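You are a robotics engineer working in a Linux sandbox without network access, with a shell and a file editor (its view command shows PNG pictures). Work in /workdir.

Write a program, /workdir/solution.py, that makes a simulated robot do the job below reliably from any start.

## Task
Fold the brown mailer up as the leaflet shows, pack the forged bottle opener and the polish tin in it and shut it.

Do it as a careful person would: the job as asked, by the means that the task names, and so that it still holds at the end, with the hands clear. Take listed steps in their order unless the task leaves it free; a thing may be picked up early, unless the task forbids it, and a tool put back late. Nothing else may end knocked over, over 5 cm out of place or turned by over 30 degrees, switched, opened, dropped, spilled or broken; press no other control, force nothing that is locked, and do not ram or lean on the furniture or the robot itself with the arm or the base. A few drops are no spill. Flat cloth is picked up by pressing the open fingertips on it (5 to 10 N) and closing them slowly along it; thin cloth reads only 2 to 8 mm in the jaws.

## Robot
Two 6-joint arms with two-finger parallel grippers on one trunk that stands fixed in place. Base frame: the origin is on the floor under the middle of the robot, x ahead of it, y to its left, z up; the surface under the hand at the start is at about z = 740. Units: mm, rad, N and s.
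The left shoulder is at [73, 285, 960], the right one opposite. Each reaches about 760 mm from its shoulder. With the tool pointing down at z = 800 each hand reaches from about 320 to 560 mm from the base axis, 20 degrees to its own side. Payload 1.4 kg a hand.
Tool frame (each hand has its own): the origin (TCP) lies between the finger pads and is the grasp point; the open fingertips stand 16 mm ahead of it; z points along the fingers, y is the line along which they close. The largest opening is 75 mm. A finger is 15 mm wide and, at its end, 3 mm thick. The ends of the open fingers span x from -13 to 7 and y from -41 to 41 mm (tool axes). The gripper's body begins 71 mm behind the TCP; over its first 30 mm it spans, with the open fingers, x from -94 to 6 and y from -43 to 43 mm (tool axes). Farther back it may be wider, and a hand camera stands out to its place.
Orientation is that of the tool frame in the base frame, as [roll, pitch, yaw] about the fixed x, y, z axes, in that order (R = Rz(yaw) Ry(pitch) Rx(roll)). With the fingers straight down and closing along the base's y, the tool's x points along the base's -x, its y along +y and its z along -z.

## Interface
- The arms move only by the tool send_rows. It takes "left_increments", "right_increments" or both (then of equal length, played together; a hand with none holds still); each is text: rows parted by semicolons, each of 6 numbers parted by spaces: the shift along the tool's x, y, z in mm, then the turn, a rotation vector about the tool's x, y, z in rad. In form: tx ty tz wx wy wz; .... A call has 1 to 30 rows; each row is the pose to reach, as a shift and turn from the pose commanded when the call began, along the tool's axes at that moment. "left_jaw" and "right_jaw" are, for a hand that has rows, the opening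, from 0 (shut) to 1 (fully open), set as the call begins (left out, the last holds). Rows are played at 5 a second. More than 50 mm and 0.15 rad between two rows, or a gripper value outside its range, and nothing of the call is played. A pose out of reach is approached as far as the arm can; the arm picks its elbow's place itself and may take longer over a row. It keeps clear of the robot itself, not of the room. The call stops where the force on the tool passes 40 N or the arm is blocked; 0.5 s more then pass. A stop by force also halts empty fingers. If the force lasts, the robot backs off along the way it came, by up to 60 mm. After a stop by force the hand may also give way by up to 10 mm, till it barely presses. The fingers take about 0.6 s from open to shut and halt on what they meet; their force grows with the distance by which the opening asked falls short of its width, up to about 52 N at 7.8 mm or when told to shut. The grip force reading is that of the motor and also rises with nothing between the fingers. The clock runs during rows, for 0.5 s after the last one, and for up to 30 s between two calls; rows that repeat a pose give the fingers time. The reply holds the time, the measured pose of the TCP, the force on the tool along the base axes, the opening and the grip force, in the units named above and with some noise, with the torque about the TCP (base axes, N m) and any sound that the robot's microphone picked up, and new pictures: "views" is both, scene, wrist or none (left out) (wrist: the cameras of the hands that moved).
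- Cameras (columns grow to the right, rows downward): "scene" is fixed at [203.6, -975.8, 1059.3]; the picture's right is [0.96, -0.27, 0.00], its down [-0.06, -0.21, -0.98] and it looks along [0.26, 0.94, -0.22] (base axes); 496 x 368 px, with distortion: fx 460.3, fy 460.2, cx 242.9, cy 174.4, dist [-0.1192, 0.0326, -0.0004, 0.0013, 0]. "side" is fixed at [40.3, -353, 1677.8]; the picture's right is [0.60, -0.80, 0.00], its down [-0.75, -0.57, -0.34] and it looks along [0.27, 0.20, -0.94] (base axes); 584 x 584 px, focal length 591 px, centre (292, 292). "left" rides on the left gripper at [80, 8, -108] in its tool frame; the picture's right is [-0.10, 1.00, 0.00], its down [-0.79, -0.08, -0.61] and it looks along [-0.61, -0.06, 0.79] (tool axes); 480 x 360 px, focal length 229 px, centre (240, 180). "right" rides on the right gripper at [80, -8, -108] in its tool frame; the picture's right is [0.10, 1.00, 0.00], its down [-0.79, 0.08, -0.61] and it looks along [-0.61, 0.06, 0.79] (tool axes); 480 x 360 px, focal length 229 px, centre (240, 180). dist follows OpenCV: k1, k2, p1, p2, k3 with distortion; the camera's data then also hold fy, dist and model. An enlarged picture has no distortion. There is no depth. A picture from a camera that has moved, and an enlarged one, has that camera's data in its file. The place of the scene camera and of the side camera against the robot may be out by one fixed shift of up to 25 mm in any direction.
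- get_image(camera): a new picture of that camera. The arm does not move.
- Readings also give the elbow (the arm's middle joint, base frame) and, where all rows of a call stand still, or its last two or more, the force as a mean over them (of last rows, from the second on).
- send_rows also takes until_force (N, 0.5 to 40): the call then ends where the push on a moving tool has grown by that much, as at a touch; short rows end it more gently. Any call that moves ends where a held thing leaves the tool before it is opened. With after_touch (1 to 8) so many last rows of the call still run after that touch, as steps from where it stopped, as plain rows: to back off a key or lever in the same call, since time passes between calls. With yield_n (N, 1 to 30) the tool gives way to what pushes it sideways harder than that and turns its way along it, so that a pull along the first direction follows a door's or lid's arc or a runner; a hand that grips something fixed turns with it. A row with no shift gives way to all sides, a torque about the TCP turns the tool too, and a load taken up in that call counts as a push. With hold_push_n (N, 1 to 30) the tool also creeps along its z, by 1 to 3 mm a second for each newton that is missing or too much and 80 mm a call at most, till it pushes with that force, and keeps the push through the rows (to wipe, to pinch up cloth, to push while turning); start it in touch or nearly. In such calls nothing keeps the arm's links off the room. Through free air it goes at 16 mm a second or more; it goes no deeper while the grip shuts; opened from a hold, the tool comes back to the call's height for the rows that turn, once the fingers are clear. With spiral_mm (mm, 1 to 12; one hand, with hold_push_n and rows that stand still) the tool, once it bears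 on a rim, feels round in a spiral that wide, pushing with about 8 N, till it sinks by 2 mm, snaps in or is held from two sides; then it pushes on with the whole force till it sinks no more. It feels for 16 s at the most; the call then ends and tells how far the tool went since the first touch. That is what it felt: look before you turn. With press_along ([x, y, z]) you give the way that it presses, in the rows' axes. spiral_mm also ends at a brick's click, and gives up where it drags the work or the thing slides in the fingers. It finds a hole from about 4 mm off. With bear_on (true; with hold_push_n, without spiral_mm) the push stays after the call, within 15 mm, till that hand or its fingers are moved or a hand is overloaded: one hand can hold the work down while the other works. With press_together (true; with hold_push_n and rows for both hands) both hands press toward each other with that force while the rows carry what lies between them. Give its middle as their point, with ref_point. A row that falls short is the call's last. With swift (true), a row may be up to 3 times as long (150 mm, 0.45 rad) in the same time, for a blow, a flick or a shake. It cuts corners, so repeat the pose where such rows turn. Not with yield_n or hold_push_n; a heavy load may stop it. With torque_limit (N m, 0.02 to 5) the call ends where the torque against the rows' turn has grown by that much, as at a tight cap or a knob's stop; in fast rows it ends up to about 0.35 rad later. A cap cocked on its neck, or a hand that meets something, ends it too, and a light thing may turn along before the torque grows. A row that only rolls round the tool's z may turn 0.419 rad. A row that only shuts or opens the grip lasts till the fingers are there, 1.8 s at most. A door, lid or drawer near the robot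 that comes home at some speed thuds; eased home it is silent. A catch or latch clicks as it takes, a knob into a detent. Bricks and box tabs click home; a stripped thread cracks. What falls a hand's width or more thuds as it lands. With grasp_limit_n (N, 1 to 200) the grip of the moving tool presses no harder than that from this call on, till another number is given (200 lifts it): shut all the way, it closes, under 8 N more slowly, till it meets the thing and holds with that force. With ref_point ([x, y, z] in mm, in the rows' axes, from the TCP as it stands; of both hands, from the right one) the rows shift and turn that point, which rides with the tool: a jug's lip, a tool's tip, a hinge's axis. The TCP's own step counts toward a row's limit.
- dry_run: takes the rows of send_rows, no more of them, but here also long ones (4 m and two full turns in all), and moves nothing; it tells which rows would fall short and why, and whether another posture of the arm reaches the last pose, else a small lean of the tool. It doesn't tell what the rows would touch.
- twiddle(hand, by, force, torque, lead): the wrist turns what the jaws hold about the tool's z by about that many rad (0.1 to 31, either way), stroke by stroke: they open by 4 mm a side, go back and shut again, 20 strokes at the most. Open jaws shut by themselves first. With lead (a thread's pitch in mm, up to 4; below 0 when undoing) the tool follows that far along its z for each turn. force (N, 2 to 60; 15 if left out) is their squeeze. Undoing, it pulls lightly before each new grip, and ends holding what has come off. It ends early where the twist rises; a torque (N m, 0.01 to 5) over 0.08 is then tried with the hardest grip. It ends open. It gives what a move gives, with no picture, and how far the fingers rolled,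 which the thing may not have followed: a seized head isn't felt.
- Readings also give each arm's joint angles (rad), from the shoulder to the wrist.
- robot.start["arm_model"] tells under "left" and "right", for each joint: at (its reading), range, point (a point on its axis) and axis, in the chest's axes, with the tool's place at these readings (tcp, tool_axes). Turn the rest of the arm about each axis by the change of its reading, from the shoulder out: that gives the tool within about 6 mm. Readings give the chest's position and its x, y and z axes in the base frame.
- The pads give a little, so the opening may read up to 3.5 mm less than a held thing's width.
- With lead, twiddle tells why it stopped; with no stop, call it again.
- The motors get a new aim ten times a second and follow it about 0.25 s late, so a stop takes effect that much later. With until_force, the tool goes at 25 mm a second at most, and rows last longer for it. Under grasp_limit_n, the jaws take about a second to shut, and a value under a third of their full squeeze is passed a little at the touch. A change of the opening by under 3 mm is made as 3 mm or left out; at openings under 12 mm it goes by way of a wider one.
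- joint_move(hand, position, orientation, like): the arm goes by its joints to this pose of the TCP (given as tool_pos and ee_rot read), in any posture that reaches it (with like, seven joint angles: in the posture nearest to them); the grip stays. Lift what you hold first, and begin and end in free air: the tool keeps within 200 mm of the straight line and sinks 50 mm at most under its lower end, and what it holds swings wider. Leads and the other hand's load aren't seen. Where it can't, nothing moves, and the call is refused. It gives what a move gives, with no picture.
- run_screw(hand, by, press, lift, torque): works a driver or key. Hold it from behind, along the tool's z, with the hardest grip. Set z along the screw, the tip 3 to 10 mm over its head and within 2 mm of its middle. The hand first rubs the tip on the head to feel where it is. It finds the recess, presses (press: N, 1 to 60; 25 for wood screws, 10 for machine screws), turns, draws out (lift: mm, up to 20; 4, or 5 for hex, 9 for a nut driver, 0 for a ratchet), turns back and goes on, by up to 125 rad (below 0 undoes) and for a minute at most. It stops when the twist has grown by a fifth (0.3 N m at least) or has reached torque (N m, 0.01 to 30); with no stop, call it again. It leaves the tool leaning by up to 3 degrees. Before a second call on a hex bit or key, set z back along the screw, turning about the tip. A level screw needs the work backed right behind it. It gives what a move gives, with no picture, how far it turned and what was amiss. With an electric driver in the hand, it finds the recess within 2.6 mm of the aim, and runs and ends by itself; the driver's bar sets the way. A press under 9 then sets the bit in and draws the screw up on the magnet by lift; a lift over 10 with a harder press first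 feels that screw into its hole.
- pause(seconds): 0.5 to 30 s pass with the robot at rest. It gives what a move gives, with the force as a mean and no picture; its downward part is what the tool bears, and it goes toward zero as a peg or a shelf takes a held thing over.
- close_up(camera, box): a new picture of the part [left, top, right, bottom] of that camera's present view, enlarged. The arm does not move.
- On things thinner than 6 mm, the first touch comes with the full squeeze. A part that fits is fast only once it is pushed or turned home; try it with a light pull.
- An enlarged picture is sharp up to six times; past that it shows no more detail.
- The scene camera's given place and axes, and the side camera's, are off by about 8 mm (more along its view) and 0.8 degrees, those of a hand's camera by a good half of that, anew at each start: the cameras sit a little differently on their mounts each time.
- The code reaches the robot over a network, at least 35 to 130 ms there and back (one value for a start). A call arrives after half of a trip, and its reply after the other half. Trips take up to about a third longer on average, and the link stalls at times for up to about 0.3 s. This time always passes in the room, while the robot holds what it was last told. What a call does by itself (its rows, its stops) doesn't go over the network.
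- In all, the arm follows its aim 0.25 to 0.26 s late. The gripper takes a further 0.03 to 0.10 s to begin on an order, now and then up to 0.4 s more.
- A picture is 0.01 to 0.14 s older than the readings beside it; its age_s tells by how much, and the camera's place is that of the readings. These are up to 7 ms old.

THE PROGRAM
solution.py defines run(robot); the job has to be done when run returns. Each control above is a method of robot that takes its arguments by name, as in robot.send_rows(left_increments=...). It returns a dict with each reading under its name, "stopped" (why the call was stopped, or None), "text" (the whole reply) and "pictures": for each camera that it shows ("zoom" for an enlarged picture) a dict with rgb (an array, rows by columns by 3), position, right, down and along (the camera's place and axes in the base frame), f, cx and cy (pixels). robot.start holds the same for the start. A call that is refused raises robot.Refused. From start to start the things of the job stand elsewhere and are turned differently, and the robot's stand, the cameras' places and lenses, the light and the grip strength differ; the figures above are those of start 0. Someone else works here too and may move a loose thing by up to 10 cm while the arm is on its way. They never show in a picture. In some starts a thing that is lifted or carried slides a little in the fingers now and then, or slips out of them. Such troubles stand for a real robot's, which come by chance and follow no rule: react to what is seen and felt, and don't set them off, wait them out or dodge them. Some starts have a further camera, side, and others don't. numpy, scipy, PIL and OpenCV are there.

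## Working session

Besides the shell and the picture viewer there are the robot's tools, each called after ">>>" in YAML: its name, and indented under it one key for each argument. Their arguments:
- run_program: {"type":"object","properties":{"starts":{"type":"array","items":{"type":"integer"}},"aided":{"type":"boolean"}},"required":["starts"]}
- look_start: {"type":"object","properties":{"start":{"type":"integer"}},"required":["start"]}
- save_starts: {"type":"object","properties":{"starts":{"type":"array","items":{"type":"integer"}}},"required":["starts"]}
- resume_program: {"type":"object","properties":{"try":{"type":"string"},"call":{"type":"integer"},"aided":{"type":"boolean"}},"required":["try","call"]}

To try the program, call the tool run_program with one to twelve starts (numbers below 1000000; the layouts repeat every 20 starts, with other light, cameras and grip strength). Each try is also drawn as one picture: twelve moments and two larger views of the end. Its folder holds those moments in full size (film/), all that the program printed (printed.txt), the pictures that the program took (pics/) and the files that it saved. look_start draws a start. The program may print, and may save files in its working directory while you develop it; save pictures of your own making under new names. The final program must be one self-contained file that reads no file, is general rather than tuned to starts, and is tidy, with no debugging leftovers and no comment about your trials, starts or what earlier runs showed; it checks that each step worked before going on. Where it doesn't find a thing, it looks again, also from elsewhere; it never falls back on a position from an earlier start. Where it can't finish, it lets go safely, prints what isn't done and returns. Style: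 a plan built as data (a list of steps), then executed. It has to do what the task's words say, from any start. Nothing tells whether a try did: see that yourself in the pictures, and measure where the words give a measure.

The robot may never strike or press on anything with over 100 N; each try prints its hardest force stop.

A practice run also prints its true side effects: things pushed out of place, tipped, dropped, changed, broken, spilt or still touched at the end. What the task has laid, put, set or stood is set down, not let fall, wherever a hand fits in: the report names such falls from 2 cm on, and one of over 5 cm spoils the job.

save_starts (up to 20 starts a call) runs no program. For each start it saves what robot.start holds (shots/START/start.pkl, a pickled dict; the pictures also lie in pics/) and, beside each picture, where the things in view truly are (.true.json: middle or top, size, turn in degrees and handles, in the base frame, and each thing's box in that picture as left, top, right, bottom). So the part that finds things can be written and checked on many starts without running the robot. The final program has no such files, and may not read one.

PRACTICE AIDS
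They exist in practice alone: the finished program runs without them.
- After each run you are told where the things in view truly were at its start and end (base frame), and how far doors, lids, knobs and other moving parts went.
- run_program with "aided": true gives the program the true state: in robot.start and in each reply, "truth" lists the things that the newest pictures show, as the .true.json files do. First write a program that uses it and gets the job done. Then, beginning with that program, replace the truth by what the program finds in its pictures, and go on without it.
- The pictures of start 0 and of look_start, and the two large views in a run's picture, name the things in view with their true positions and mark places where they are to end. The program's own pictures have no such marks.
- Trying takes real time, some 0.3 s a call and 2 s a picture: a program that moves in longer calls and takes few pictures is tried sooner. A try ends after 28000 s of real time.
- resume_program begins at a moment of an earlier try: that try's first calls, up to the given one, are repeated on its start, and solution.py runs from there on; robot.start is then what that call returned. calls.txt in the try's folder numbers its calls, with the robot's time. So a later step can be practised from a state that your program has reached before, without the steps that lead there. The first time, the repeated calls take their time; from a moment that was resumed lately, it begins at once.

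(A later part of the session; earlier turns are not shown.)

View /workdir/w/end_a.png

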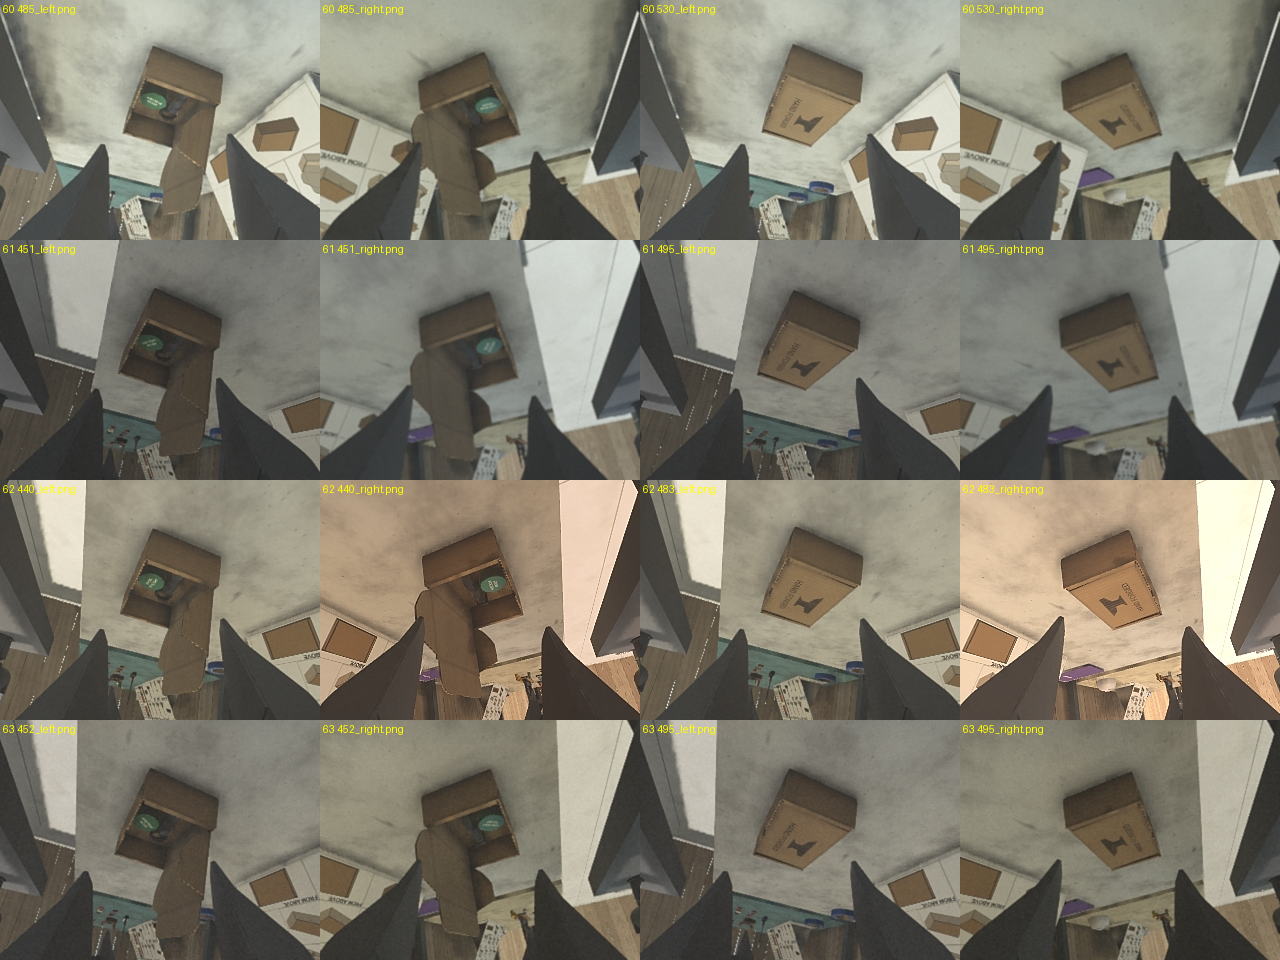

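View /workdir/w/end_b.png

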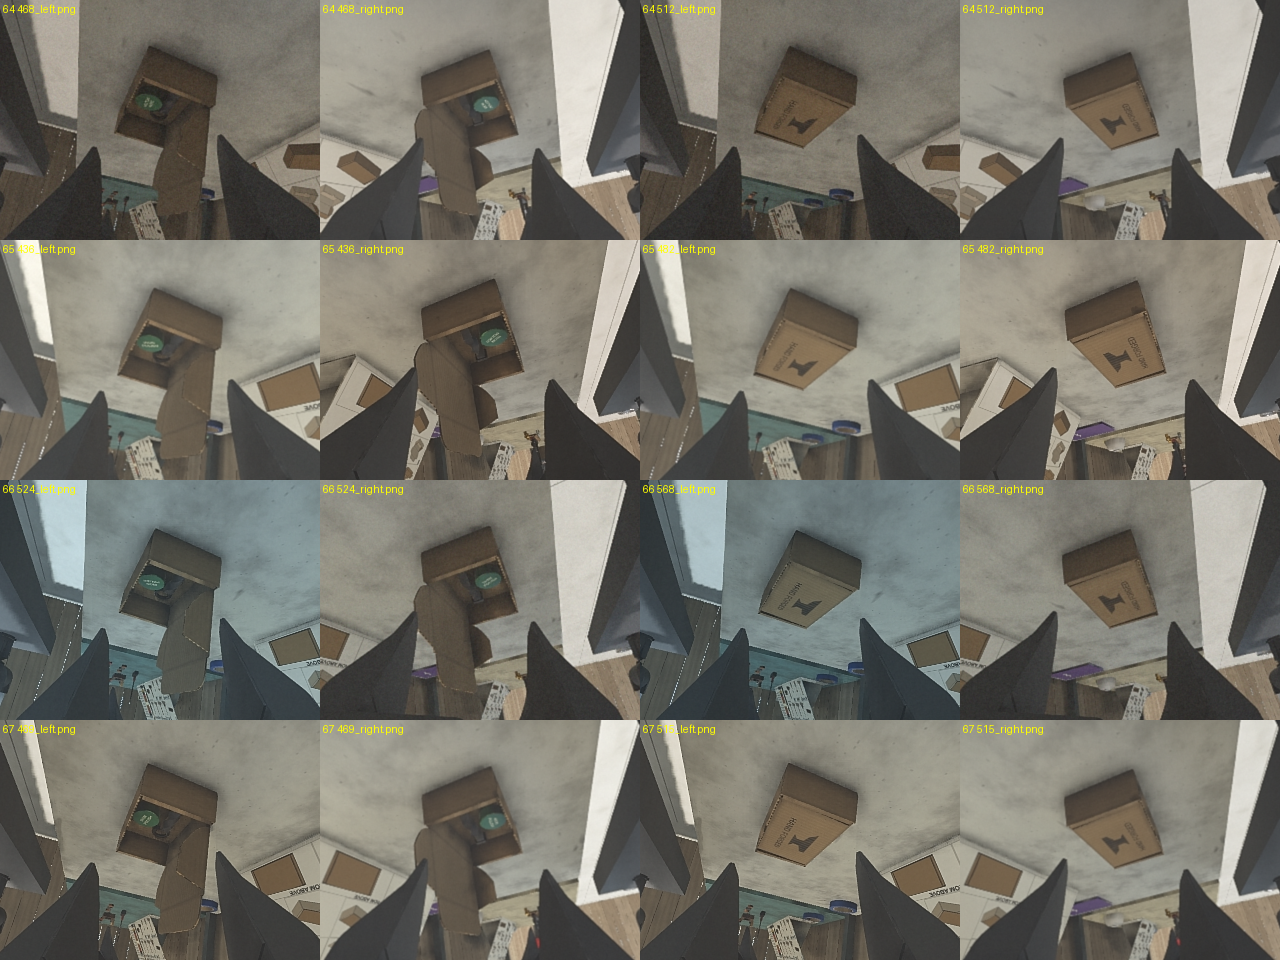

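View /workdir/w/end_c.png

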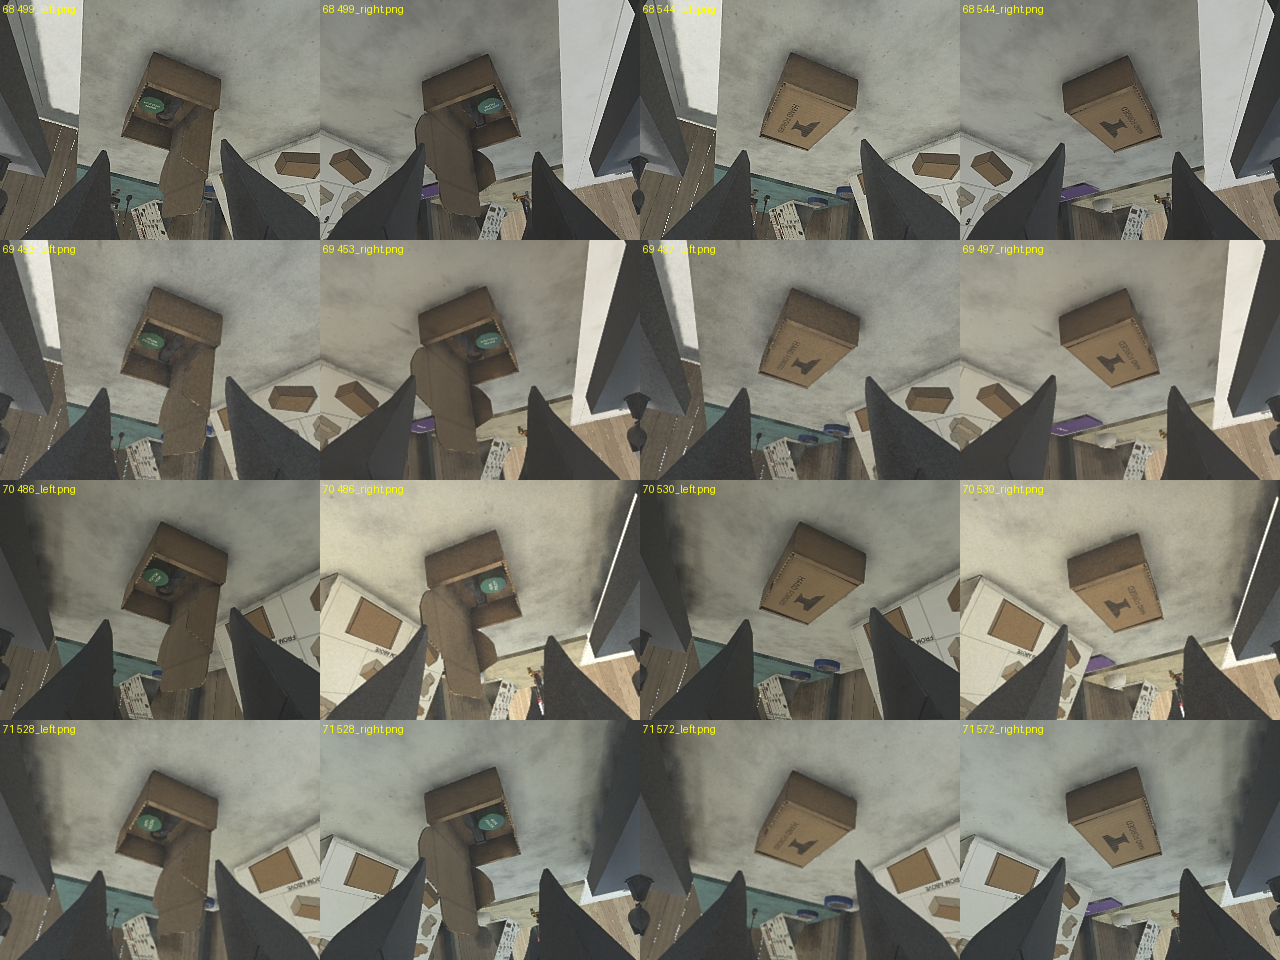

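>>> run_program:
  starts: [72,73,74,75,76,77,78,79,41206,73313,550018,908019]
  aided: false

```text
start 72: the program ran to its end; ended at 1053 s after 466 calls; force stops 0; side effects: none; picture: runs/100_start72/film.png
truly, at the start (base frame, mm): brown mailer middle [346.0, -82.0, 741.0], turned -125.0 degrees; forged bottle opener middle [357.0, -339.0, 750.0], turned 31.0 degrees; brown mailer inside top [349.0, -84.0, 743.0], turned -125.0 degrees; polish tin middle [316.0, 227.0, 750.0], turned 65.0 degrees; brown mailer right back ear middle [345.0, -227.0, 741.0], turned to 0.0 degrees (shut 90.0, open 0.0); brown mailer right lid wing middle [422.0, -263.0, 741.0], turned to 0.0 degrees (shut 90.0, open 0.0); brown mailer front wall middle [278.0, -35.0, 741.0], turned to 0.0 degrees (shut 90.0, open 0.0); brown mailer left front ear middle [347.0, 63.0, 741.0], turned to -0.0 degrees (shut 90.0, open 0.0); brown mailer right outer wall middle [275.0, -184.0, 741.0], turned to -0.0 degrees (shut 90.0, open 0.0); brown mailer right wall top middle [258.0, -209.0, 741.0], turned to 0.0 degrees (shut 90.0, open 0.0); brown mailer right inner wall middle [241.0, -233.0, 741.0], turned to 0.0 degrees (shut 90.0, open 0.0); brown mailer back wall middle [414.0, -129.0, 741.0], turned to -0.0 degrees (shut 90.0, open 0.0); brown mailer lid middle [481.0, -175.0, 741.0], turned to -0.0 degrees (shut 90.0, open 0.0); brown mailer left outer wall middle [417.0, 21.0, 741.0], turned to -0.0 degrees (shut 90.0, open 0.0); brown mailer left wall top middle [434.0, 46.0, 741.0], turned to 0.0 degrees (shut 90.0, open 0.0); brown mailer right front ear middle [211.0, -134.0, 741.0], turned to -0.0 degrees (shut 90.0, open 0.0)
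truly, at the end (base frame, mm): brown mailer middle [377.0, -14.0, 741.0], turned -94.0 degrees; forged bottle opener middle [394.0, -12.0, 753.0], turned 87.0 degrees; polish tin middle [354.0, -13.0, 753.0], turned 41.0 degrees; brown mailer right wall top middle [371.0, -109.0, 795.0], turned to 84.6 degrees (shut 90.0, open 0.0); brown mailer left wall top middle [383.0, 81.0, 794.0], turned to 92.3 degrees (shut 90.0, open 0.0); brown mailer right front ear middle [339.0, -107.0, 767.0], turned to 89.5 degrees (shut 90.0, open 0.0); brown mailer right outer wall middle [371.0, -112.0, 768.0], turned to 89.5 degrees (shut 90.0, open 0.0); brown mailer left front ear middle [351.0, 83.0, 767.0], turned to 89.5 degrees (shut 90.0, open 0.0); brown mailer right inner wall middle [371.0, -105.0, 769.0], turned to 94.6 degrees (shut 90.0, open 0.0); brown mailer right lid wing middle [371.0, -100.0, 773.0], turned to 91.5 degrees (shut 90.0, open 0.0); brown mailer left outer wall middle [384.0, 84.0, 768.0], turned to 89.5 degrees (shut 90.0, open 0.0); brown mailer left lid wing middle [383.0, 72.0, 773.0], turned to 90.6 degrees (shut 90.0, open 0.0); brown mailer left inner wall middle [383.0, 77.0, 768.0], turned to 87.0 degrees (shut 90.0, open 0.0); brown mailer right back ear middle [402.0, -111.0, 766.0], turned to 89.5 degrees (shut 90.0, open 0.0); brown mailer left back ear middle [414.0, 79.0, 766.0], turned to 89.5 degrees (shut 90.0, open 0.0); brown mailer lid middle [377.0, -14.0, 792.0], turned to 91.0 degrees (shut 90.0, open 0.0)
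truly, parts that move: brown mailer right back ear turns from 90 (shut) to 0 (open) degrees: 0 at the start, 0 to 154.3 on the way, 89.5 at the end; brown mailer right lid wing turns from 90 (shut) to 0 (open) degrees: 0 at the start, 0 to 154.2 on the way, 91.5 at the end; brown mailer front wall turns from 90 (shut) to 0 (open) degrees: 0 at the start, 0 to 141.4 on the way, 89 at the end; brown mailer left front ear turns from 90 (shut) to 0 (open) degrees: -0 at the start, -10.6 to 150 on the way, 89.5 at the end; brown mailer right outer wall turns from 90 (shut) to 0 (open) degrees: -0 at the start, -0.2 to 90.5 on the way, 89.5 at the end; brown mailer right wall top turns from 90 (shut) to 0 (open) degrees: 0 at the start, -0.3 to 99.4 on the way, 84.6 at the end; brown mailer right inner wall turns from 90 (shut) to 0 (open) degrees: 0 at the start, 0 to 106.8 on the way, 94.6 at the end; brown mailer back wall turns from 90 (shut) to 0 (open) degrees: -0 at the start, -0.1 to 91.5 on the way, 91.4 at the end
The mailer is folded, packed and shut.

start 73: the program ran to its end; ended at 1103 s after 474 calls; force stops 1, the hardest at 40 N; side effects: none; picture: runs/100_start73/film.png
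truly, at the start (base frame, mm): brown mailer middle [419.0, 140.0, 741.0], turned -122.0 degrees; forged bottle opener middle [497.0, -238.0, 750.0], turned -73.0 degrees; brown mailer inside top [423.0, 138.0, 743.0], turned -122.0 degrees; polish tin middle [622.0, 399.0, 750.0], turned 5.0 degrees; brown mailer left front ear middle [413.0, 284.0, 741.0], turned to -0.0 degrees (shut 90.0, open 0.0); brown mailer front wall middle [349.0, 183.0, 741.0], turned to 0.0 degrees (shut 90.0, open 0.0); brown mailer left inner wall middle [516.0, 296.0, 741.0], turned to 0.0 degrees (shut 90.0, open 0.0); brown mailer left wall top middle [501.0, 271.0, 741.0], turned to 0.0 degrees (shut 90.0, open 0.0); brown mailer left outer wall middle [485.0, 246.0, 741.0], turned to -0.0 degrees (shut 90.0, open 0.0)
truly, at the end (base frame, mm): brown mailer middle [397.0, -6.0, 741.0], turned -92.0 degrees; forged bottle opener middle [413.0, -2.0, 753.0], turned 87.0 degrees; brown mailer inside top [401.0, -6.0, 743.0], turned -92.0 degrees; polish tin middle [371.0, -5.0, 753.0], turned -16.0 degrees; brown mailer left wall top middle [401.0, 90.0, 794.0], turned to 92.4 degrees (shut 90.0, open 0.0); brown mailer right wall top middle [393.0, -101.0, 794.0], turned to 92.5 degrees (shut 90.0, open 0.0); brown mailer left front ear middle [369.0, 91.0, 767.0], turned to 89.5 degrees (shut 90.0, open 0.0); brown mailer left outer wall middle [401.0, 93.0, 768.0], turned to 89.5 degrees (shut 90.0, open 0.0); brown mailer right front ear middle [361.0, -99.0, 767.0], turned to 89.5 degrees (shut 90.0, open 0.0); brown mailer right outer wall middle [393.0, -104.0, 768.0], turned to 89.5 degrees (shut 90.0, open 0.0); brown mailer left lid wing middle [400.0, 81.0, 773.0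], turned to 90.6 degrees (shut 90.0, open 0.0); brown mailer left inner wall middle [401.0, 86.0, 768.0], turned to 86.8 degrees (shut 90.0, open 0.0); brown mailer right lid wing middle [393.0, -92.0, 773.0], turned to 91.1 degrees (shut 90.0, open 0.0); brown mailer right inner wall middle [393.0, -97.0, 768.0], turned to 86.8 degrees (shut 90.0, open 0.0); brown mailer right back ear middle [424.0, -102.0, 766.0], turned to 89.5 degrees (shut 90.0, open 0.0); brown mailer left back ear middle [432.0, 88.0, 766.0], turned to 89.5 degrees (shut 90.0, open 0.0)
truly, parts that move: brown mailer left front ear turns from 90 (shut) to 0 (open) degrees: -0 at the start, -10.8 to 150 on the way, 89.5 at the end; brown mailer front wall turns from 90 (shut) to 0 (open) degrees: 0 at the start, 0 to 141.5 on the way, 89 at the end; brown mailer left inner wall turns from 90 (shut) to 0 (open) degrees: 0 at the start, -0.3 to 106.4 on the way, 86.8 at the end; brown mailer left wall top turns from 90 (shut) to 0 (open) degrees: 0 at the start, -0.5 to 98.2 on the way, 92.4 at the end; brown mailer left outer wall turns from 90 (shut) to 0 (open) degrees: -0 at the start, -0.1 to 90.5 on the way, 89.5 at the end; brown mailer right front ear turns from 90 (shut) to 0 (open) degrees: -0 at the start, -10.8 to 149.3 on the way, 89.5 at the end; brown mailer right outer wall turns from 90 (shut) to 0 (open) degrees: -0 at the start, -0.2 to 90.5 on the way, 89.5 at the end; brown mailer right inner wall turns from 90 (shut) to 0 (open) degrees: 0 at the start, -0.3 to 110.6 on the way, 86.8 at the end
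Could not draw the mailer to its working place at this attempt: stopped in row 3 (right hand): the force on the tool passed its limit at 40 N (the readings are from after the stop); the commanded pose is now the measured one
The mailer is folded, packed and shut.

start 74: the program ran to its end; ended at 952 s after 407 calls; force stops 0; side effects: none; picture: runs/100_start74/film.png
truly, at the start (base frame, mm): brown mailer middle [334.0, -61.0, 741.0], turned -73.0 degrees; forged bottle opener middle [376.0, -364.0, 750.0], turned -136.0 degrees; brown mailer inside top [337.0, -60.0, 743.0], turned -73.0 degrees; polish tin middle [304.0, 308.0, 750.0], turned 63.0 degrees; brown mailer right inner wall middle [389.0, -237.0, 741.0], turned to 0.0 degrees (shut 90.0, open 0.0); brown mailer right wall top middle [380.0, -209.0, 741.0], turned to 0.0 degrees (shut 90.0, open 0.0); brown mailer right outer wall middle [371.0, -180.0, 741.0], turned to -0.0 degrees (shut 90.0, open 0.0); brown mailer right front ear middle [291.0, -199.0, 741.0], turned to -0.0 degrees (shut 90.0, open 0.0); brown mailer right back ear middle [447.0, -151.0, 741.0], turned to 0.0 degrees (shut 90.0, open 0.0); brown mailer left wall top middle [287.0, 87.0, 741.0], turned to 0.0 degrees (shut 90.0, open 0.0); brown mailer left inner wall middle [278.0, 115.0, 741.0], turned to 0.0 degrees (shut 90.0, open 0.0); brown mailer left outer wall middle [296.0, 58.0, 741.0], turned to -0.0 degrees (shut 90.0, open 0.0); brown mailer left front ear middle [220.0, 29.0, 741.0], turned to -0.0 degrees (shut 90.0, open 0.0); brown mailer left back ear middle [376.0, 78.0, 741.0], turned to 0.0 degrees (shut 90.0, open 0.0); brown mailer front wall middle [255.0, -86.0, 741.0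], turned to 0.0 degrees (shut 90.0, open 0.0); brown mailer right lid wing middle [524.0, -113.0, 741.0], turned to 0.0 degrees (shut 90.0, open 0.0)
truly, at the end (base frame, mm): brown mailer middle [388.0, -14.0, 741.0], turned -90.0 degrees; brown mailer inside top [392.0, -14.0, 743.0], turned -90.0 degrees; polish tin middle [367.0, -14.0, 753.0], turned 3.0 degrees; brown mailer left wall top middle [388.0, 81.0, 794.0], turned to 92.2 degrees (shut 90.0, open 0.0); brown mailer right wall top middle [388.0, -109.0, 795.0], turned to 87.5 degrees (shut 90.0, open 0.0); brown mailer left front ear middle [356.0, 81.0, 767.0], turned to 89.5 degrees (shut 90.0, open 0.0); brown mailer right front ear middle [356.0, -109.0, 767.0], turned to 89.5 degrees (shut 90.0, open 0.0); brown mailer left outer wall middle [388.0, 84.0, 768.0], turned to 89.5 degrees (shut 90.0, open 0.0); brown mailer right outer wall middle [388.0, -113.0, 768.0], turned to 89.5 degrees (shut 90.0, open 0.0); brown mailer right lid wing middle [388.0, -101.0, 773.0], turned to 89.8 degrees (shut 90.0, open 0.0); brown mailer left lid wing middle [388.0, 73.0, 773.0], turned to 91.2 degrees (shut 90.0, open 0.0); brown mailer right inner wall middle [388.0, -105.0, 769.0], turned to 91.7 degrees (shut 90.0, open 0.0); brown mailer left inner wall middle [388.0, 77.0, 768.0], turned to 87.0 degrees (shut 90.0, open 0.0); brown mailer left back ear middle [419.0, 81.0, 766.0], turned to 89.5 degrees (shut 90.0, open 0.0); brown mailer right back ear middle [419.0, -109.0, 766.0], turned to 89.5 degrees (shut 90.0, open 0.0); brown mailer lid middle [388.0, -14.0, 792.0], turned to 91.0 degrees (shut 90.0, open 0.0)
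truly, parts that move: brown mailer right inner wall turns from 90 (shut) to 0 (open) degrees: 0 at the start, -0.2 to 112.3 on the way, 91.7 at the end; brown mailer right wall top turns from 90 (shut) to 0 (open) degrees: 0 at the start, -0.4 to 99.3 on the way, 87.5 at the end; brown mailer right outer wall turns from 90 (shut) to 0 (open) degrees: -0 at the start, -0.2 to 90.5 on the way, 89.5 at the end; brown mailer right front ear turns from 90 (shut) to 0 (open) degrees: -0 at the start, -10.7 to 150.4 on the way, 89.5 at the end; brown mailer right back ear turns from 90 (shut) to 0 (open) degrees: 0 at the start, 0 to 152.1 on the way, 89.5 at the end; brown mailer left wall top turns from 90 (shut) to 0 (open) degrees: 0 at the start, -0.2 to 98.5 on the way, 92.2 at the end; brown mailer left inner wall turns from 90 (shut) to 0 (open) degrees: 0 at the start, -0.4 to 107.3 on the way, 87 at the end; brown mailer left outer wall turns from 90 (shut) to 0 (open) degrees: -0 at the start, -0.1 to 90.5 on the way, 89.5 at the end
The mailer is folded, packed and shut.

start 75: the program ran to its end; ended at 999 s after 422 calls; force stops 0; side effects: none; picture: runs/100_start75/film.png
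truly, at the start (base frame, mm): brown mailer middle [355.0, -3.0, 741.0], turned -125.0 degrees; forged bottle opener middle [337.0, -317.0, 750.0], turned -11.0 degrees; brown mailer inside top [358.0, -5.0, 743.0], turned -125.0 degrees; polish tin middle [284.0, 318.0, 750.0], turned -5.0 degrees; brown mailer right back ear middle [353.0, -148.0, 741.0], turned to 0.0 degrees (shut 90.0, open 0.0); brown mailer left front ear middle [358.0, 142.0, 741.0], turned to -0.0 degrees (shut 90.0, open 0.0); brown mailer right lid wing middle [429.0, -186.0, 741.0], turned to 0.0 degrees (shut 90.0, open 0.0); brown mailer left wall top middle [445.0, 123.0, 741.0], turned to 0.0 degrees (shut 90.0, open 0.0); brown mailer left outer wall middle [427.0, 99.0, 741.0], turned to -0.0 degrees (shut 90.0, open 0.0); brown mailer right outer wall middle [283.0, -105.0, 741.0], turned to -0.0 degrees (shut 90.0, open 0.0); brown mailer left inner wall middle [462.0, 147.0, 741.0], turned to 0.0 degrees (shut 90.0, open 0.0); brown mailer right wall top middle [266.0, -129.0, 741.0], turned to 0.0 degrees (shut 90.0, open 0.0); brown mailer right inner wall middle [249.0, -153.0, 741.0], turned to 0.0 degrees (shut 90.0, open 0.0); brown mailer back wall middle [423.0, -51.0, 741.0], turned to -0.0 degrees (shut 90.0, open 0.0); brown mailer front wall middle [288.0, 45.0, 741.0], turned to 0.0 degrees (shut 90.0, open 0.0); brown mailer lid middle [489.0, -98.0, 741.0], turned to -0.0 degrees (shut 90.0, open 0.0)
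truly, at the end (base frame, mm): brown mailer middle [386.0, -8.0, 741.0], turned -92.0 degrees; forged bottle opener middle [402.0, -1.0, 753.0], turned 89.0 degrees; brown mailer inside top [390.0, -8.0, 743.0], turned -92.0 degrees; polish tin middle [358.0, -5.0, 753.0], turned -86.0 degrees; brown mailer right wall top middle [383.0, -103.0, 794.0], turned to 92.4 degrees (shut 90.0, open 0.0); brown mailer left wall top middle [389.0, 87.0, 794.0], turned to 92.2 degrees (shut 90.0, open 0.0); brown mailer left front ear middle [357.0, 88.0, 767.0], turned to 89.5 degrees (shut 90.0, open 0.0); brown mailer right front ear middle [350.0, -102.0, 767.0], turned to 89.5 degrees (shut 90.0, open 0.0); brown mailer right outer wall middle [383.0, -107.0, 768.0], turned to 89.5 degrees (shut 90.0, open 0.0); brown mailer left outer wall middle [389.0, 90.0, 768.0], turned to 89.5 degrees (shut 90.0, open 0.0); brown mailer right lid wing middle [383.0, -94.0, 773.0], turned to 91.9 degrees (shut 90.0, open 0.0); brown mailer left lid wing middle [388.0, 79.0, 773.0], turned to 90.3 degrees (shut 90.0, open 0.0); brown mailer right inner wall middle [383.0, -99.0, 768.0], turned to 86.8 degrees (shut 90.0, open 0.0); brown mailer left inner wall middle [389.0, 83.0, 768.0], turned to 87.0 degrees (shut 90.0, open 0.0); brown mailer right back ear middle [414.0, -104.0, 766.0], turned to 89.5 degrees (shut 90.0, open 0.0); brown mailer left back ear middle [420.0, 86.0, 766.0], turned to 89.5 degrees (shut 90.0, open 0.0)
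truly, parts that move: brown mailer right back ear turns from 90 (shut) to 0 (open) degrees: 0 at the start, 0 to 155.8 on the way, 89.5 at the end; brown mailer left front ear turns from 90 (shut) to 0 (open) degrees: -0 at the start, -10.9 to 149.6 on the way, 89.5 at the end; brown mailer right lid wing turns from 90 (shut) to 0 (open) degrees: 0 at the start, 0 to 154.9 on the way, 91.9 at the end; brown mailer left wall top turns from 90 (shut) to 0 (open) degrees: 0 at the start, -0.5 to 98.4 on the way, 92.2 at the end; brown mailer left outer wall turns from 90 (shut) to 0 (open) degrees: -0 at the start, -0.2 to 90.5 on the way, 89.5 at the end; brown mailer right outer wall turns from 90 (shut) to 0 (open) degrees: -0 at the start, -0.1 to 90.5 on the way, 89.5 at the end; brown mailer left inner wall turns from 90 (shut) to 0 (open) degrees: 0 at the start, -0.2 to 109.6 on the way, 87 at the end; brown mailer right wall top turns from 90 (shut) to 0 (open) degrees: 0 at the start, -0.2 to 99 on the way, 92.4 at the end
The mailer is folded, packed and shut.

start 76: the program ran to its end; ended at 1035 s after 428 calls; force stops 0; side effects: none; picture: runs/100_start76/film.png
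truly, at the start (base frame, mm): brown mailer middle [290.0, -8.0, 741.0], turned -96.0 degrees; forged bottle opener middle [375.0, -376.0, 750.0], turned -163.0 degrees; brown mailer inside top [294.0, -8.0, 743.0], turned -96.0 degrees; polish tin middle [353.0, 273.0, 750.0], turned -117.0 degrees; brown mailer left front ear middle [221.0, 119.0, 741.0], turned to -0.0 degrees (shut 90.0, open 0.0); brown mailer left outer wall middle [302.0, 117.0, 741.0], turned to -0.0 degrees (shut 90.0, open 0.0); brown mailer left wall top middle [305.0, 146.0, 741.0], turned to 0.0 degrees (shut 90.0, open 0.0); brown mailer right wall top middle [275.0, -162.0, 741.0], turned to 0.0 degrees (shut 90.0, open 0.0); brown mailer right outer wall middle [278.0, -132.0, 741.0], turned to -0.0 degrees (shut 90.0, open 0.0); brown mailer right inner wall middle [272.0, -191.0, 741.0], turned to 0.0 degrees (shut 90.0, open 0.0); brown mailer left inner wall middle [308.0, 175.0, 741.0], turned to 0.0 degrees (shut 90.0, open 0.0); brown mailer front wall middle [208.0, 0.0, 741.0], turned to 0.0 degrees (shut 90.0, open 0.0); brown mailer right back ear middle [360.0, -135.0, 741.0], turned to 0.0 degrees (shut 90.0, open 0.0); brown mailer left back ear middle [383.0, 103.0, 741.0], turned to 0.0 degrees (shut 90.0, open 0.0); brown mailer right front ear middle [197.0, -119.0, 741.0], turned to -0.0 degrees (shut 90.0, open 0.0); brown mailer back wall middle [373.0, -16.0, 741.0], turned to -0.0 degrees (shut 90.0, open 0.0)
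truly, at the end (base frame, mm): brown mailer middle [374.0, -13.0, 741.0], turned -91.0 degrees; forged bottle opener middle [392.0, -12.0, 753.0], turned -90.0 degrees; brown mailer inside top [378.0, -13.0, 743.0], turned -91.0 degrees; polish tin middle [350.0, -12.0, 753.0], turned -138.0 degrees; brown mailer left wall top middle [375.0, 83.0, 794.0], turned to 92.1 degrees (shut 90.0, open 0.0); brown mailer right wall top middle [373.0, -108.0, 794.0], turned to 92.3 degrees (shut 90.0, open 0.0); brown mailer left front ear middle [342.0, 83.0, 767.0], turned to 89.5 degrees (shut 90.0, open 0.0); brown mailer right front ear middle [340.0, -107.0, 767.0], turned to 89.5 degrees (shut 90.0, open 0.0); brown mailer left outer wall middle [375.0, 86.0, 768.0], turned to 89.5 degrees (shut 90.0, open 0.0); brown mailer right outer wall middle [372.0, -111.0, 768.0], turned to 89.5 degrees (shut 90.0, open 0.0); brown mailer left lid wing middle [374.0, 74.0, 773.0], turned to 90.3 degrees (shut 90.0, open 0.0); brown mailer right lid wing middle [372.0, -99.0, 773.0], turned to 91.2 degrees (shut 90.0, open 0.0); brown mailer left inner wall middle [375.0, 79.0, 768.0], turned to 87.1 degrees (shut 90.0, open 0.0); brown mailer right inner wall middle [373.0, -104.0, 768.0], turned to 86.9 degrees (shut 90.0, open 0.0); brown mailer left back ear middle [406.0, 82.0, 766.0], turned to 89.5 degrees (shut 90.0, open 0.0); brown mailer right back ear middle [404.0, -108.0, 766.0], turned to 89.5 degrees (shut 90.0, open 0.0)
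truly, parts that move: brown mailer left front ear turns from 90 (shut) to 0 (open) degrees: -0 at the start, -10.4 to 149.2 on the way, 89.5 at the end; brown mailer left outer wall turns from 90 (shut) to 0 (open) degrees: -0 at the start, -0.2 to 90.5 on the way, 89.5 at the end; brown mailer left wall top turns from 90 (shut) to 0 (open) degrees: 0 at the start, -0.2 to 98.4 on the way, 92.1 at the end; brown mailer right wall top turns from 90 (shut) to 0 (open) degrees: 0 at the start, -0.2 to 99.2 on the way, 92.3 at the end; brown mailer right outer wall turns from 90 (shut) to 0 (open) degrees: -0 at the start, -0.1 to 90.5 on the way, 89.5 at the end; brown mailer right inner wall turns from 90 (shut) to 0 (open) degrees: 0 at the start, -0.3 to 110.2 on the way, 86.9 at the end; brown mailer left inner wall turns from 90 (shut) to 0 (open) degrees: 0 at the start, -0.2 to 110.7 on the way, 87.1 at the end; brown mailer front wall turns from 90 (shut) to 0 (open) degrees: 0 at the start, 0 to 141.3 on the way, 89 at the end
The mailer is folded, packed and shut.

start 77: the program ran to its end; ended at 1004 s after 418 calls; force stops 0; side effects: none; picture: runs/100_start77/film.png
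truly, at the start (base frame, mm): brown mailer middle [316.0, 44.0, 741.0], turned -97.0 degrees; forged bottle opener middle [301.0, -338.0, 750.0], turned 132.0 degrees; brown mailer inside top [320.0, 44.0, 743.0], turned -97.0 degrees; polish tin middle [479.0, 299.0, 750.0], turned -37.0 degrees; brown mailer left inner wall middle [339.0, 227.0, 741.0], turned to 0.0 degrees (shut 90.0, open 0.0); brown mailer left wall top middle [335.0, 198.0, 741.0], turned to 0.0 degrees (shut 90.0, open 0.0); masking tape middle [690.0, -525.0, 752.0], turned -90.0 degrees; brown mailer left outer wall middle [331.0, 168.0, 741.0], turned to -0.0 degrees (shut 90.0, open 0.0); brown mailer left front ear middle [250.0, 173.0, 741.0], turned to -0.0 degrees (shut 90.0, open 0.0); notebook middle [690.0, 425.0, 746.0], turned -90.0 degrees; brown mailer right inner wall middle [294.0, -139.0, 741.0], turned to 0.0 degrees (shut 90.0, open 0.0); brown mailer left back ear middle [412.0, 153.0, 741.0], turned to 0.0 degrees (shut 90.0, open 0.0); ball finial middle [420.0, 915.0, 761.0], turned -90.0 degrees
truly, at the end (base frame, mm): brown mailer middle [382.0, -8.0, 741.0], turned -90.0 degrees; forged bottle opener middle [399.0, -9.0, 753.0], turned -89.0 degrees; brown mailer inside top [386.0, -8.0, 743.0], turned -90.0 degrees; polish tin middle [361.0, -6.0, 753.0], turned -37.0 degrees; brown mailer left wall top middle [383.0, 87.0, 795.0], turned to 87.6 degrees (shut 90.0, open 0.0); brown mailer right wall top middle [382.0, -104.0, 795.0], turned to 89.5 degrees (shut 90.0, open 0.0); brown mailer left front ear middle [350.0, 87.0, 767.0], turned to 89.5 degrees (shut 90.0, open 0.0); brown mailer left outer wall middle [383.0, 90.0, 768.0], turned to 89.5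 degrees (shut 90.0, open 0.0); brown mailer right front ear middle [350.0, -103.0, 767.0], turned to 89.5 degrees (shut 90.0, open 0.0); brown mailer left lid wing middle [382.0, 79.0, 773.0], turned to 89.7 degrees (shut 90.0, open 0.0); brown mailer right outer wall middle [382.0, -107.0, 768.0], turned to 89.5 degrees (shut 90.0, open 0.0); brown mailer left inner wall middle [382.0, 83.0, 769.0], turned to 91.7 degrees (shut 90.0, open 0.0); brown mailer right lid wing middle [382.0, -95.0, 773.0], turned to 91.3 degrees (shut 90.0, open 0.0); brown mailer right inner wall middle [382.0, -100.0, 769.0], turned to 89.7 degrees (shut 90.0, open 0.0); brown mailer left back ear middle [414.0, 87.0, 766.0], turned to 89.5 degrees (shut 90.0, open 0.0); brown mailer right back ear middle [413.0, -104.0, 766.0], turned to 89.5 degrees (shut 90.0, open 0.0)
truly, parts that move: brown mailer left inner wall turns from 90 (shut) to 0 (open) degrees: 0 at the start, 0 to 104.8 on the way, 91.7 at the end; brown mailer left wall top turns from 90 (shut) to 0 (open) degrees: 0 at the start, -0.3 to 97.5 on the way, 87.6 at the end; brown mailer left outer wall turns from 90 (shut) to 0 (open) degrees: -0 at the start, -0.2 to 90.5 on the way, 89.5 at the end; brown mailer left front ear turns from 90 (shut) to 0 (open) degrees: -0 at the start, -9.7 to 149.8 on the way, 89.5 at the end; brown mailer right inner wall turns from 90 (shut) to 0 (open) degrees: 0 at the start, -0.6 to 110.5 on the way, 89.7 at the end; brown mailer left back ear turns from 90 (shut) to 0 (open) degrees: 0 at the start, 0 to 155.5 on the way, 89.5 at the end; brown mailer right wall top turns from 90 (shut) to 0 (open) degrees: 0 at the start, -0.1 to 99.4 on the way, 89.5 at the end; brown mailer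 right outer wall turns from 90 (shut) to 0 (open) degrees: -0 at the start, -0.1 to 90.5 on the way, 89.5 at the end
The mailer is folded, packed and shut.

start 78: the program ran to its end; ended at 1022 s after 439 calls; force stops 0; side effects: none; picture: runs/100_start78/film.png
truly, at the start (base frame, mm): brown mailer middle [315.0, 104.0, 741.0], turned -107.0 degrees; forged bottle opener middle [204.0, -232.0, 750.0], turned -86.0 degrees; brown mailer inside top [319.0, 103.0, 743.0], turned -107.0 degrees; polish tin middle [509.0, 340.0, 750.0], turned -7.0 degrees; brown mailer right wall top middle [270.0, -44.0, 741.0], turned to 0.0 degrees (shut 90.0, open 0.0); brown mailer right outer wall middle [279.0, -16.0, 741.0], turned to -0.0 degrees (shut 90.0, open 0.0); brown mailer right inner wall middle [262.0, -72.0, 741.0], turned to 0.0 degrees (shut 90.0, open 0.0); brown mailer right back ear middle [359.0, -34.0, 741.0], turned to 0.0 degrees (shut 90.0, open 0.0); brown mailer right front ear middle [202.0, 13.0, 741.0], turned to -0.0 degrees (shut 90.0, open 0.0); brown mailer right lid wing middle [443.0, -46.0, 741.0], turned to 0.0 degrees (shut 90.0, open 0.0); brown mailer back wall middle [395.0, 80.0, 741.0], turned to -0.0 degrees (shut 90.0, open 0.0); brown mailer front wall middle [236.0, 128.0, 741.0], turned to 0.0 degrees (shut 90.0, open 0.0); brown mailer lid middle [473.0, 56.0, 741.0], turned to -0.0 degrees (shut 90.0, open 0.0); brown mailer left outer wall middle [351.0, 224.0, 741.0], turned to -0.0 degrees (shut 90.0, open 0.0); brown mailer left back ear middle [428.0, 195.0, 741.0], turned to 0.0 degrees (shut 90.0, open 0.0); brown mailer left front ear middle [271.0, 242.0, 741.0], turned to -0.0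 degrees (shut 90.0, open 0.0)
truly, at the end (base frame, mm): brown mailer middle [384.0, -5.0, 741.0], turned -91.0 degrees; forged bottle opener middle [400.0, 0.0, 753.0], turned 90.0 degrees; brown mailer inside top [388.0, -5.0, 743.0], turned -91.0 degrees; polish tin middle [360.0, -4.0, 753.0], turned -8.0 degrees; brown mailer left wall top middle [385.0, 90.0, 794.0], turned to 92.5 degrees (shut 90.0, open 0.0); brown mailer right wall top middle [382.0, -100.0, 795.0], turned to 88.8 degrees (shut 90.0, open 0.0); brown mailer left front ear middle [353.0, 91.0, 767.0], turned to 89.5 degrees (shut 90.0, open 0.0); brown mailer right front ear middle [350.0, -100.0, 767.0], turned to 89.5 degrees (shut 90.0, open 0.0); brown mailer left outer wall middle [385.0, 94.0, 768.0], turned to 89.5 degrees (shut 90.0, open 0.0); brown mailer right outer wall middle [382.0, -103.0, 768.0], turned to 89.5 degrees (shut 90.0, open 0.0); brown mailer left lid wing middle [385.0, 82.0, 773.0], turned to 90.9 degrees (shut 90.0, open 0.0); brown mailer left inner wall middle [385.0, 86.0, 768.0], turned to 86.7 degrees (shut 90.0, open 0.0); brown mailer right lid wing middle [382.0, -91.0, 773.0], turned to 92.5 degrees (shut 90.0, open 0.0); brown mailer right inner wall middle [382.0, -96.0, 769.0], turned to 90.4 degrees (shut 90.0, open 0.0); brown mailer left back ear middle [416.0, 90.0, 766.0], turned to 89.5 degrees (shut 90.0, open 0.0); brown mailer right back ear middle [413.0, -100.0, 766.0], turned to 89.5 degrees (shut 90.0, open 0.0)
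truly, parts that move: brown mailer right wall top turns from 90 (shut) to 0 (open) degrees: 0 at the start, -0.1 to 99.1 on the way, 88.8 at the end; brown mailer right outer wall turns from 90 (shut) to 0 (open) degrees: -0 at the start, -0.2 to 90.5 on the way, 89.5 at the end; brown mailer right inner wall turns from 90 (shut) to 0 (open) degrees: 0 at the start, 0 to 108.6 on the way, 90.4 at the end; brown mailer right back ear turns from 90 (shut) to 0 (open) degrees: 0 at the start, 0 to 153.2 on the way, 89.5 at the end; brown mailer right front ear turns from 90 (shut) to 0 (open) degrees: -0 at the start, -11 to 150.4 on the way, 89.5 at the end; brown mailer right lid wing turns from 90 (shut) to 0 (open) degrees: 0 at the start, 0 to 155.9 on the way, 92.5 at the end; brown mailer back wall turns from 90 (shut) to 0 (open) degrees: -0 at the start, -0.2 to 91.5 on the way, 91.4 at the end; brown mailer front wall turns from 90 (shut) to 0 (open) degrees: 0 at the start, 0 to 141.6 on the way, 89 at the end
Could not put the opener aside at this attempt: right hand out of reach, approached as far as the arm can: row 3 (row 3: the arm would meet the robot's body; short by 4.0 mm and 0.0 rad)
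The mailer is folded, packed and shut.

start 79: the program ran to its end; ended at 1056 s after 442 calls; force stops 0; side effects: none; picture: runs/100_start79/film.png
truly, at the start (base frame, mm): brown mailer middle [286.0, -60.0, 741.0], turned -116.0 degrees; forged bottle opener middle [241.0, -283.0, 750.0], turned 164.0 degrees; brown mailer inside top [289.0, -61.0, 743.0], turned -116.0 degrees; polish tin middle [398.0, 396.0, 750.0], turned 135.0 degrees; brown mailer back wall middle [360.0, -96.0, 741.0], turned to -0.0 degrees (shut 90.0, open 0.0); brown mailer right back ear middle [307.0, -203.0, 741.0], turned to 0.0 degrees (shut 90.0, open 0.0); brown mailer right outer wall middle [231.0, -172.0, 741.0], turned to -0.0 degrees (shut 90.0, open 0.0); brown mailer right wall top middle [218.0, -199.0, 741.0], turned to 0.0 degrees (shut 90.0, open 0.0); brown mailer lid middle [434.0, -131.0, 741.0], turned to -0.0 degrees (shut 90.0, open 0.0); brown mailer right lid wing middle [388.0, -227.0, 741.0], turned to 0.0 degrees (shut 90.0, open 0.0); brown mailer front wall middle [211.0, -23.0, 741.0], turned to 0.0 degrees (shut 90.0, open 0.0); brown mailer right inner wall middle [205.0, -225.0, 741.0], turned to 0.0 degrees (shut 90.0, open 0.0); brown mailer right front ear middle [160.0, -132.0, 741.0], turned to -0.0 degrees (shut 90.0, open 0.0); brown mailer left front ear middle [264.0, 84.0, 741.0], turned to -0.0 degrees (shut 90.0, open 0.0); brown mailer left back ear middle [411.0, 13.0, 741.0], turned to 0.0 degrees (shut 90.0, open 0.0); brown mailer left outer wall middle [340.0, 53.0, 741.0], turned to 0.0 degrees (shut 90.0, open 0.0)
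truly, at the end (base frame, mm): brown mailer middle [384.0, -13.0, 741.0], turned -90.0 degrees; forged bottle opener middle [400.0, -12.0, 753.0], turned -89.0 degrees; brown mailer inside top [388.0, -13.0, 743.0], turned -90.0 degrees; polish tin middle [358.0, -10.0, 753.0], turned 115.0 degrees; brown mailer left wall top middle [384.0, 82.0, 794.0], turned to 92.4 degrees (shut 90.0, open 0.0); brown mailer right wall top middle [383.0, -108.0, 795.0], turned to 88.4 degrees (shut 90.0, open 0.0); brown mailer left front ear middle [352.0, 82.0, 767.0], turned to 89.5 degrees (shut 90.0, open 0.0); brown mailer right front ear middle [351.0, -108.0, 767.0], turned to 89.5 degrees (shut 90.0, open 0.0); brown mailer left outer wall middle [384.0, 85.0, 768.0], turned to 89.5 degrees (shut 90.0, open 0.0); brown mailer right outer wall middle [383.0, -112.0, 768.0], turned to 89.5 degrees (shut 90.0, open 0.0); brown mailer left lid wing middle [384.0, 74.0, 773.0], turned to 90.9 degrees (shut 90.0, open 0.0); brown mailer left inner wall middle [384.0, 78.0, 768.0], turned to 86.8 degrees (shut 90.0, open 0.0); brown mailer right lid wing middle [383.0, -99.0, 773.0], turned to 92.6 degrees (shut 90.0, open 0.0); brown mailer right inner wall middle [383.0, -104.0, 769.0], turned to 90.8 degrees (shut 90.0, open 0.0); brown mailer left back ear middle [415.0, 82.0, 766.0], turned to 89.5 degrees (shut 90.0, open 0.0); brown mailer right back ear middle [414.0, -108.0, 766.0], turned to 89.5 degrees (shut 90.0, open 0.0)
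truly, parts that move: brown mailer back wall turns from 90 (shut) to 0 (open) degrees: -0 at the start, -0.1 to 91.5 on the way, 91.4 at the end; brown mailer right back ear turns from 90 (shut) to 0 (open) degrees: 0 at the start, -0.1 to 156.2 on the way, 89.5 at the end; brown mailer right outer wall turns from 90 (shut) to 0 (open) degrees: -0 at the start, -0.1 to 90.5 on the way, 89.5 at the end; brown mailer right wall top turns from 90 (shut) to 0 (open) degrees: 0 at the start, -0.3 to 99.3 on the way, 88.4 at the end; brown mailer lid turns from 90 (shut) to 0 (open) degrees: -0 at the start, -2.1 to 91 on the way, 91 at the end; brown mailer right lid wing turns from 90 (shut) to 0 (open) degrees: 0 at the start, 0 to 155.9 on the way, 92.6 at the end; brown mailer front wall turns from 90 (shut) to 0 (open) degrees: 0 at the start, 0 to 140.3 on the way, 89 at the end; brown mailer right inner wall turns from 90 (shut) to 0 (open) degrees: 0 at the start, -0.4 to 110.5 on the way, 90.8 at the end
The mailer is folded, packed and shut.

start 41206: the program ran to its end; ended at 1125 s after 503 calls; force stops 0; side effects: none; picture: runs/100_start41206/film.png
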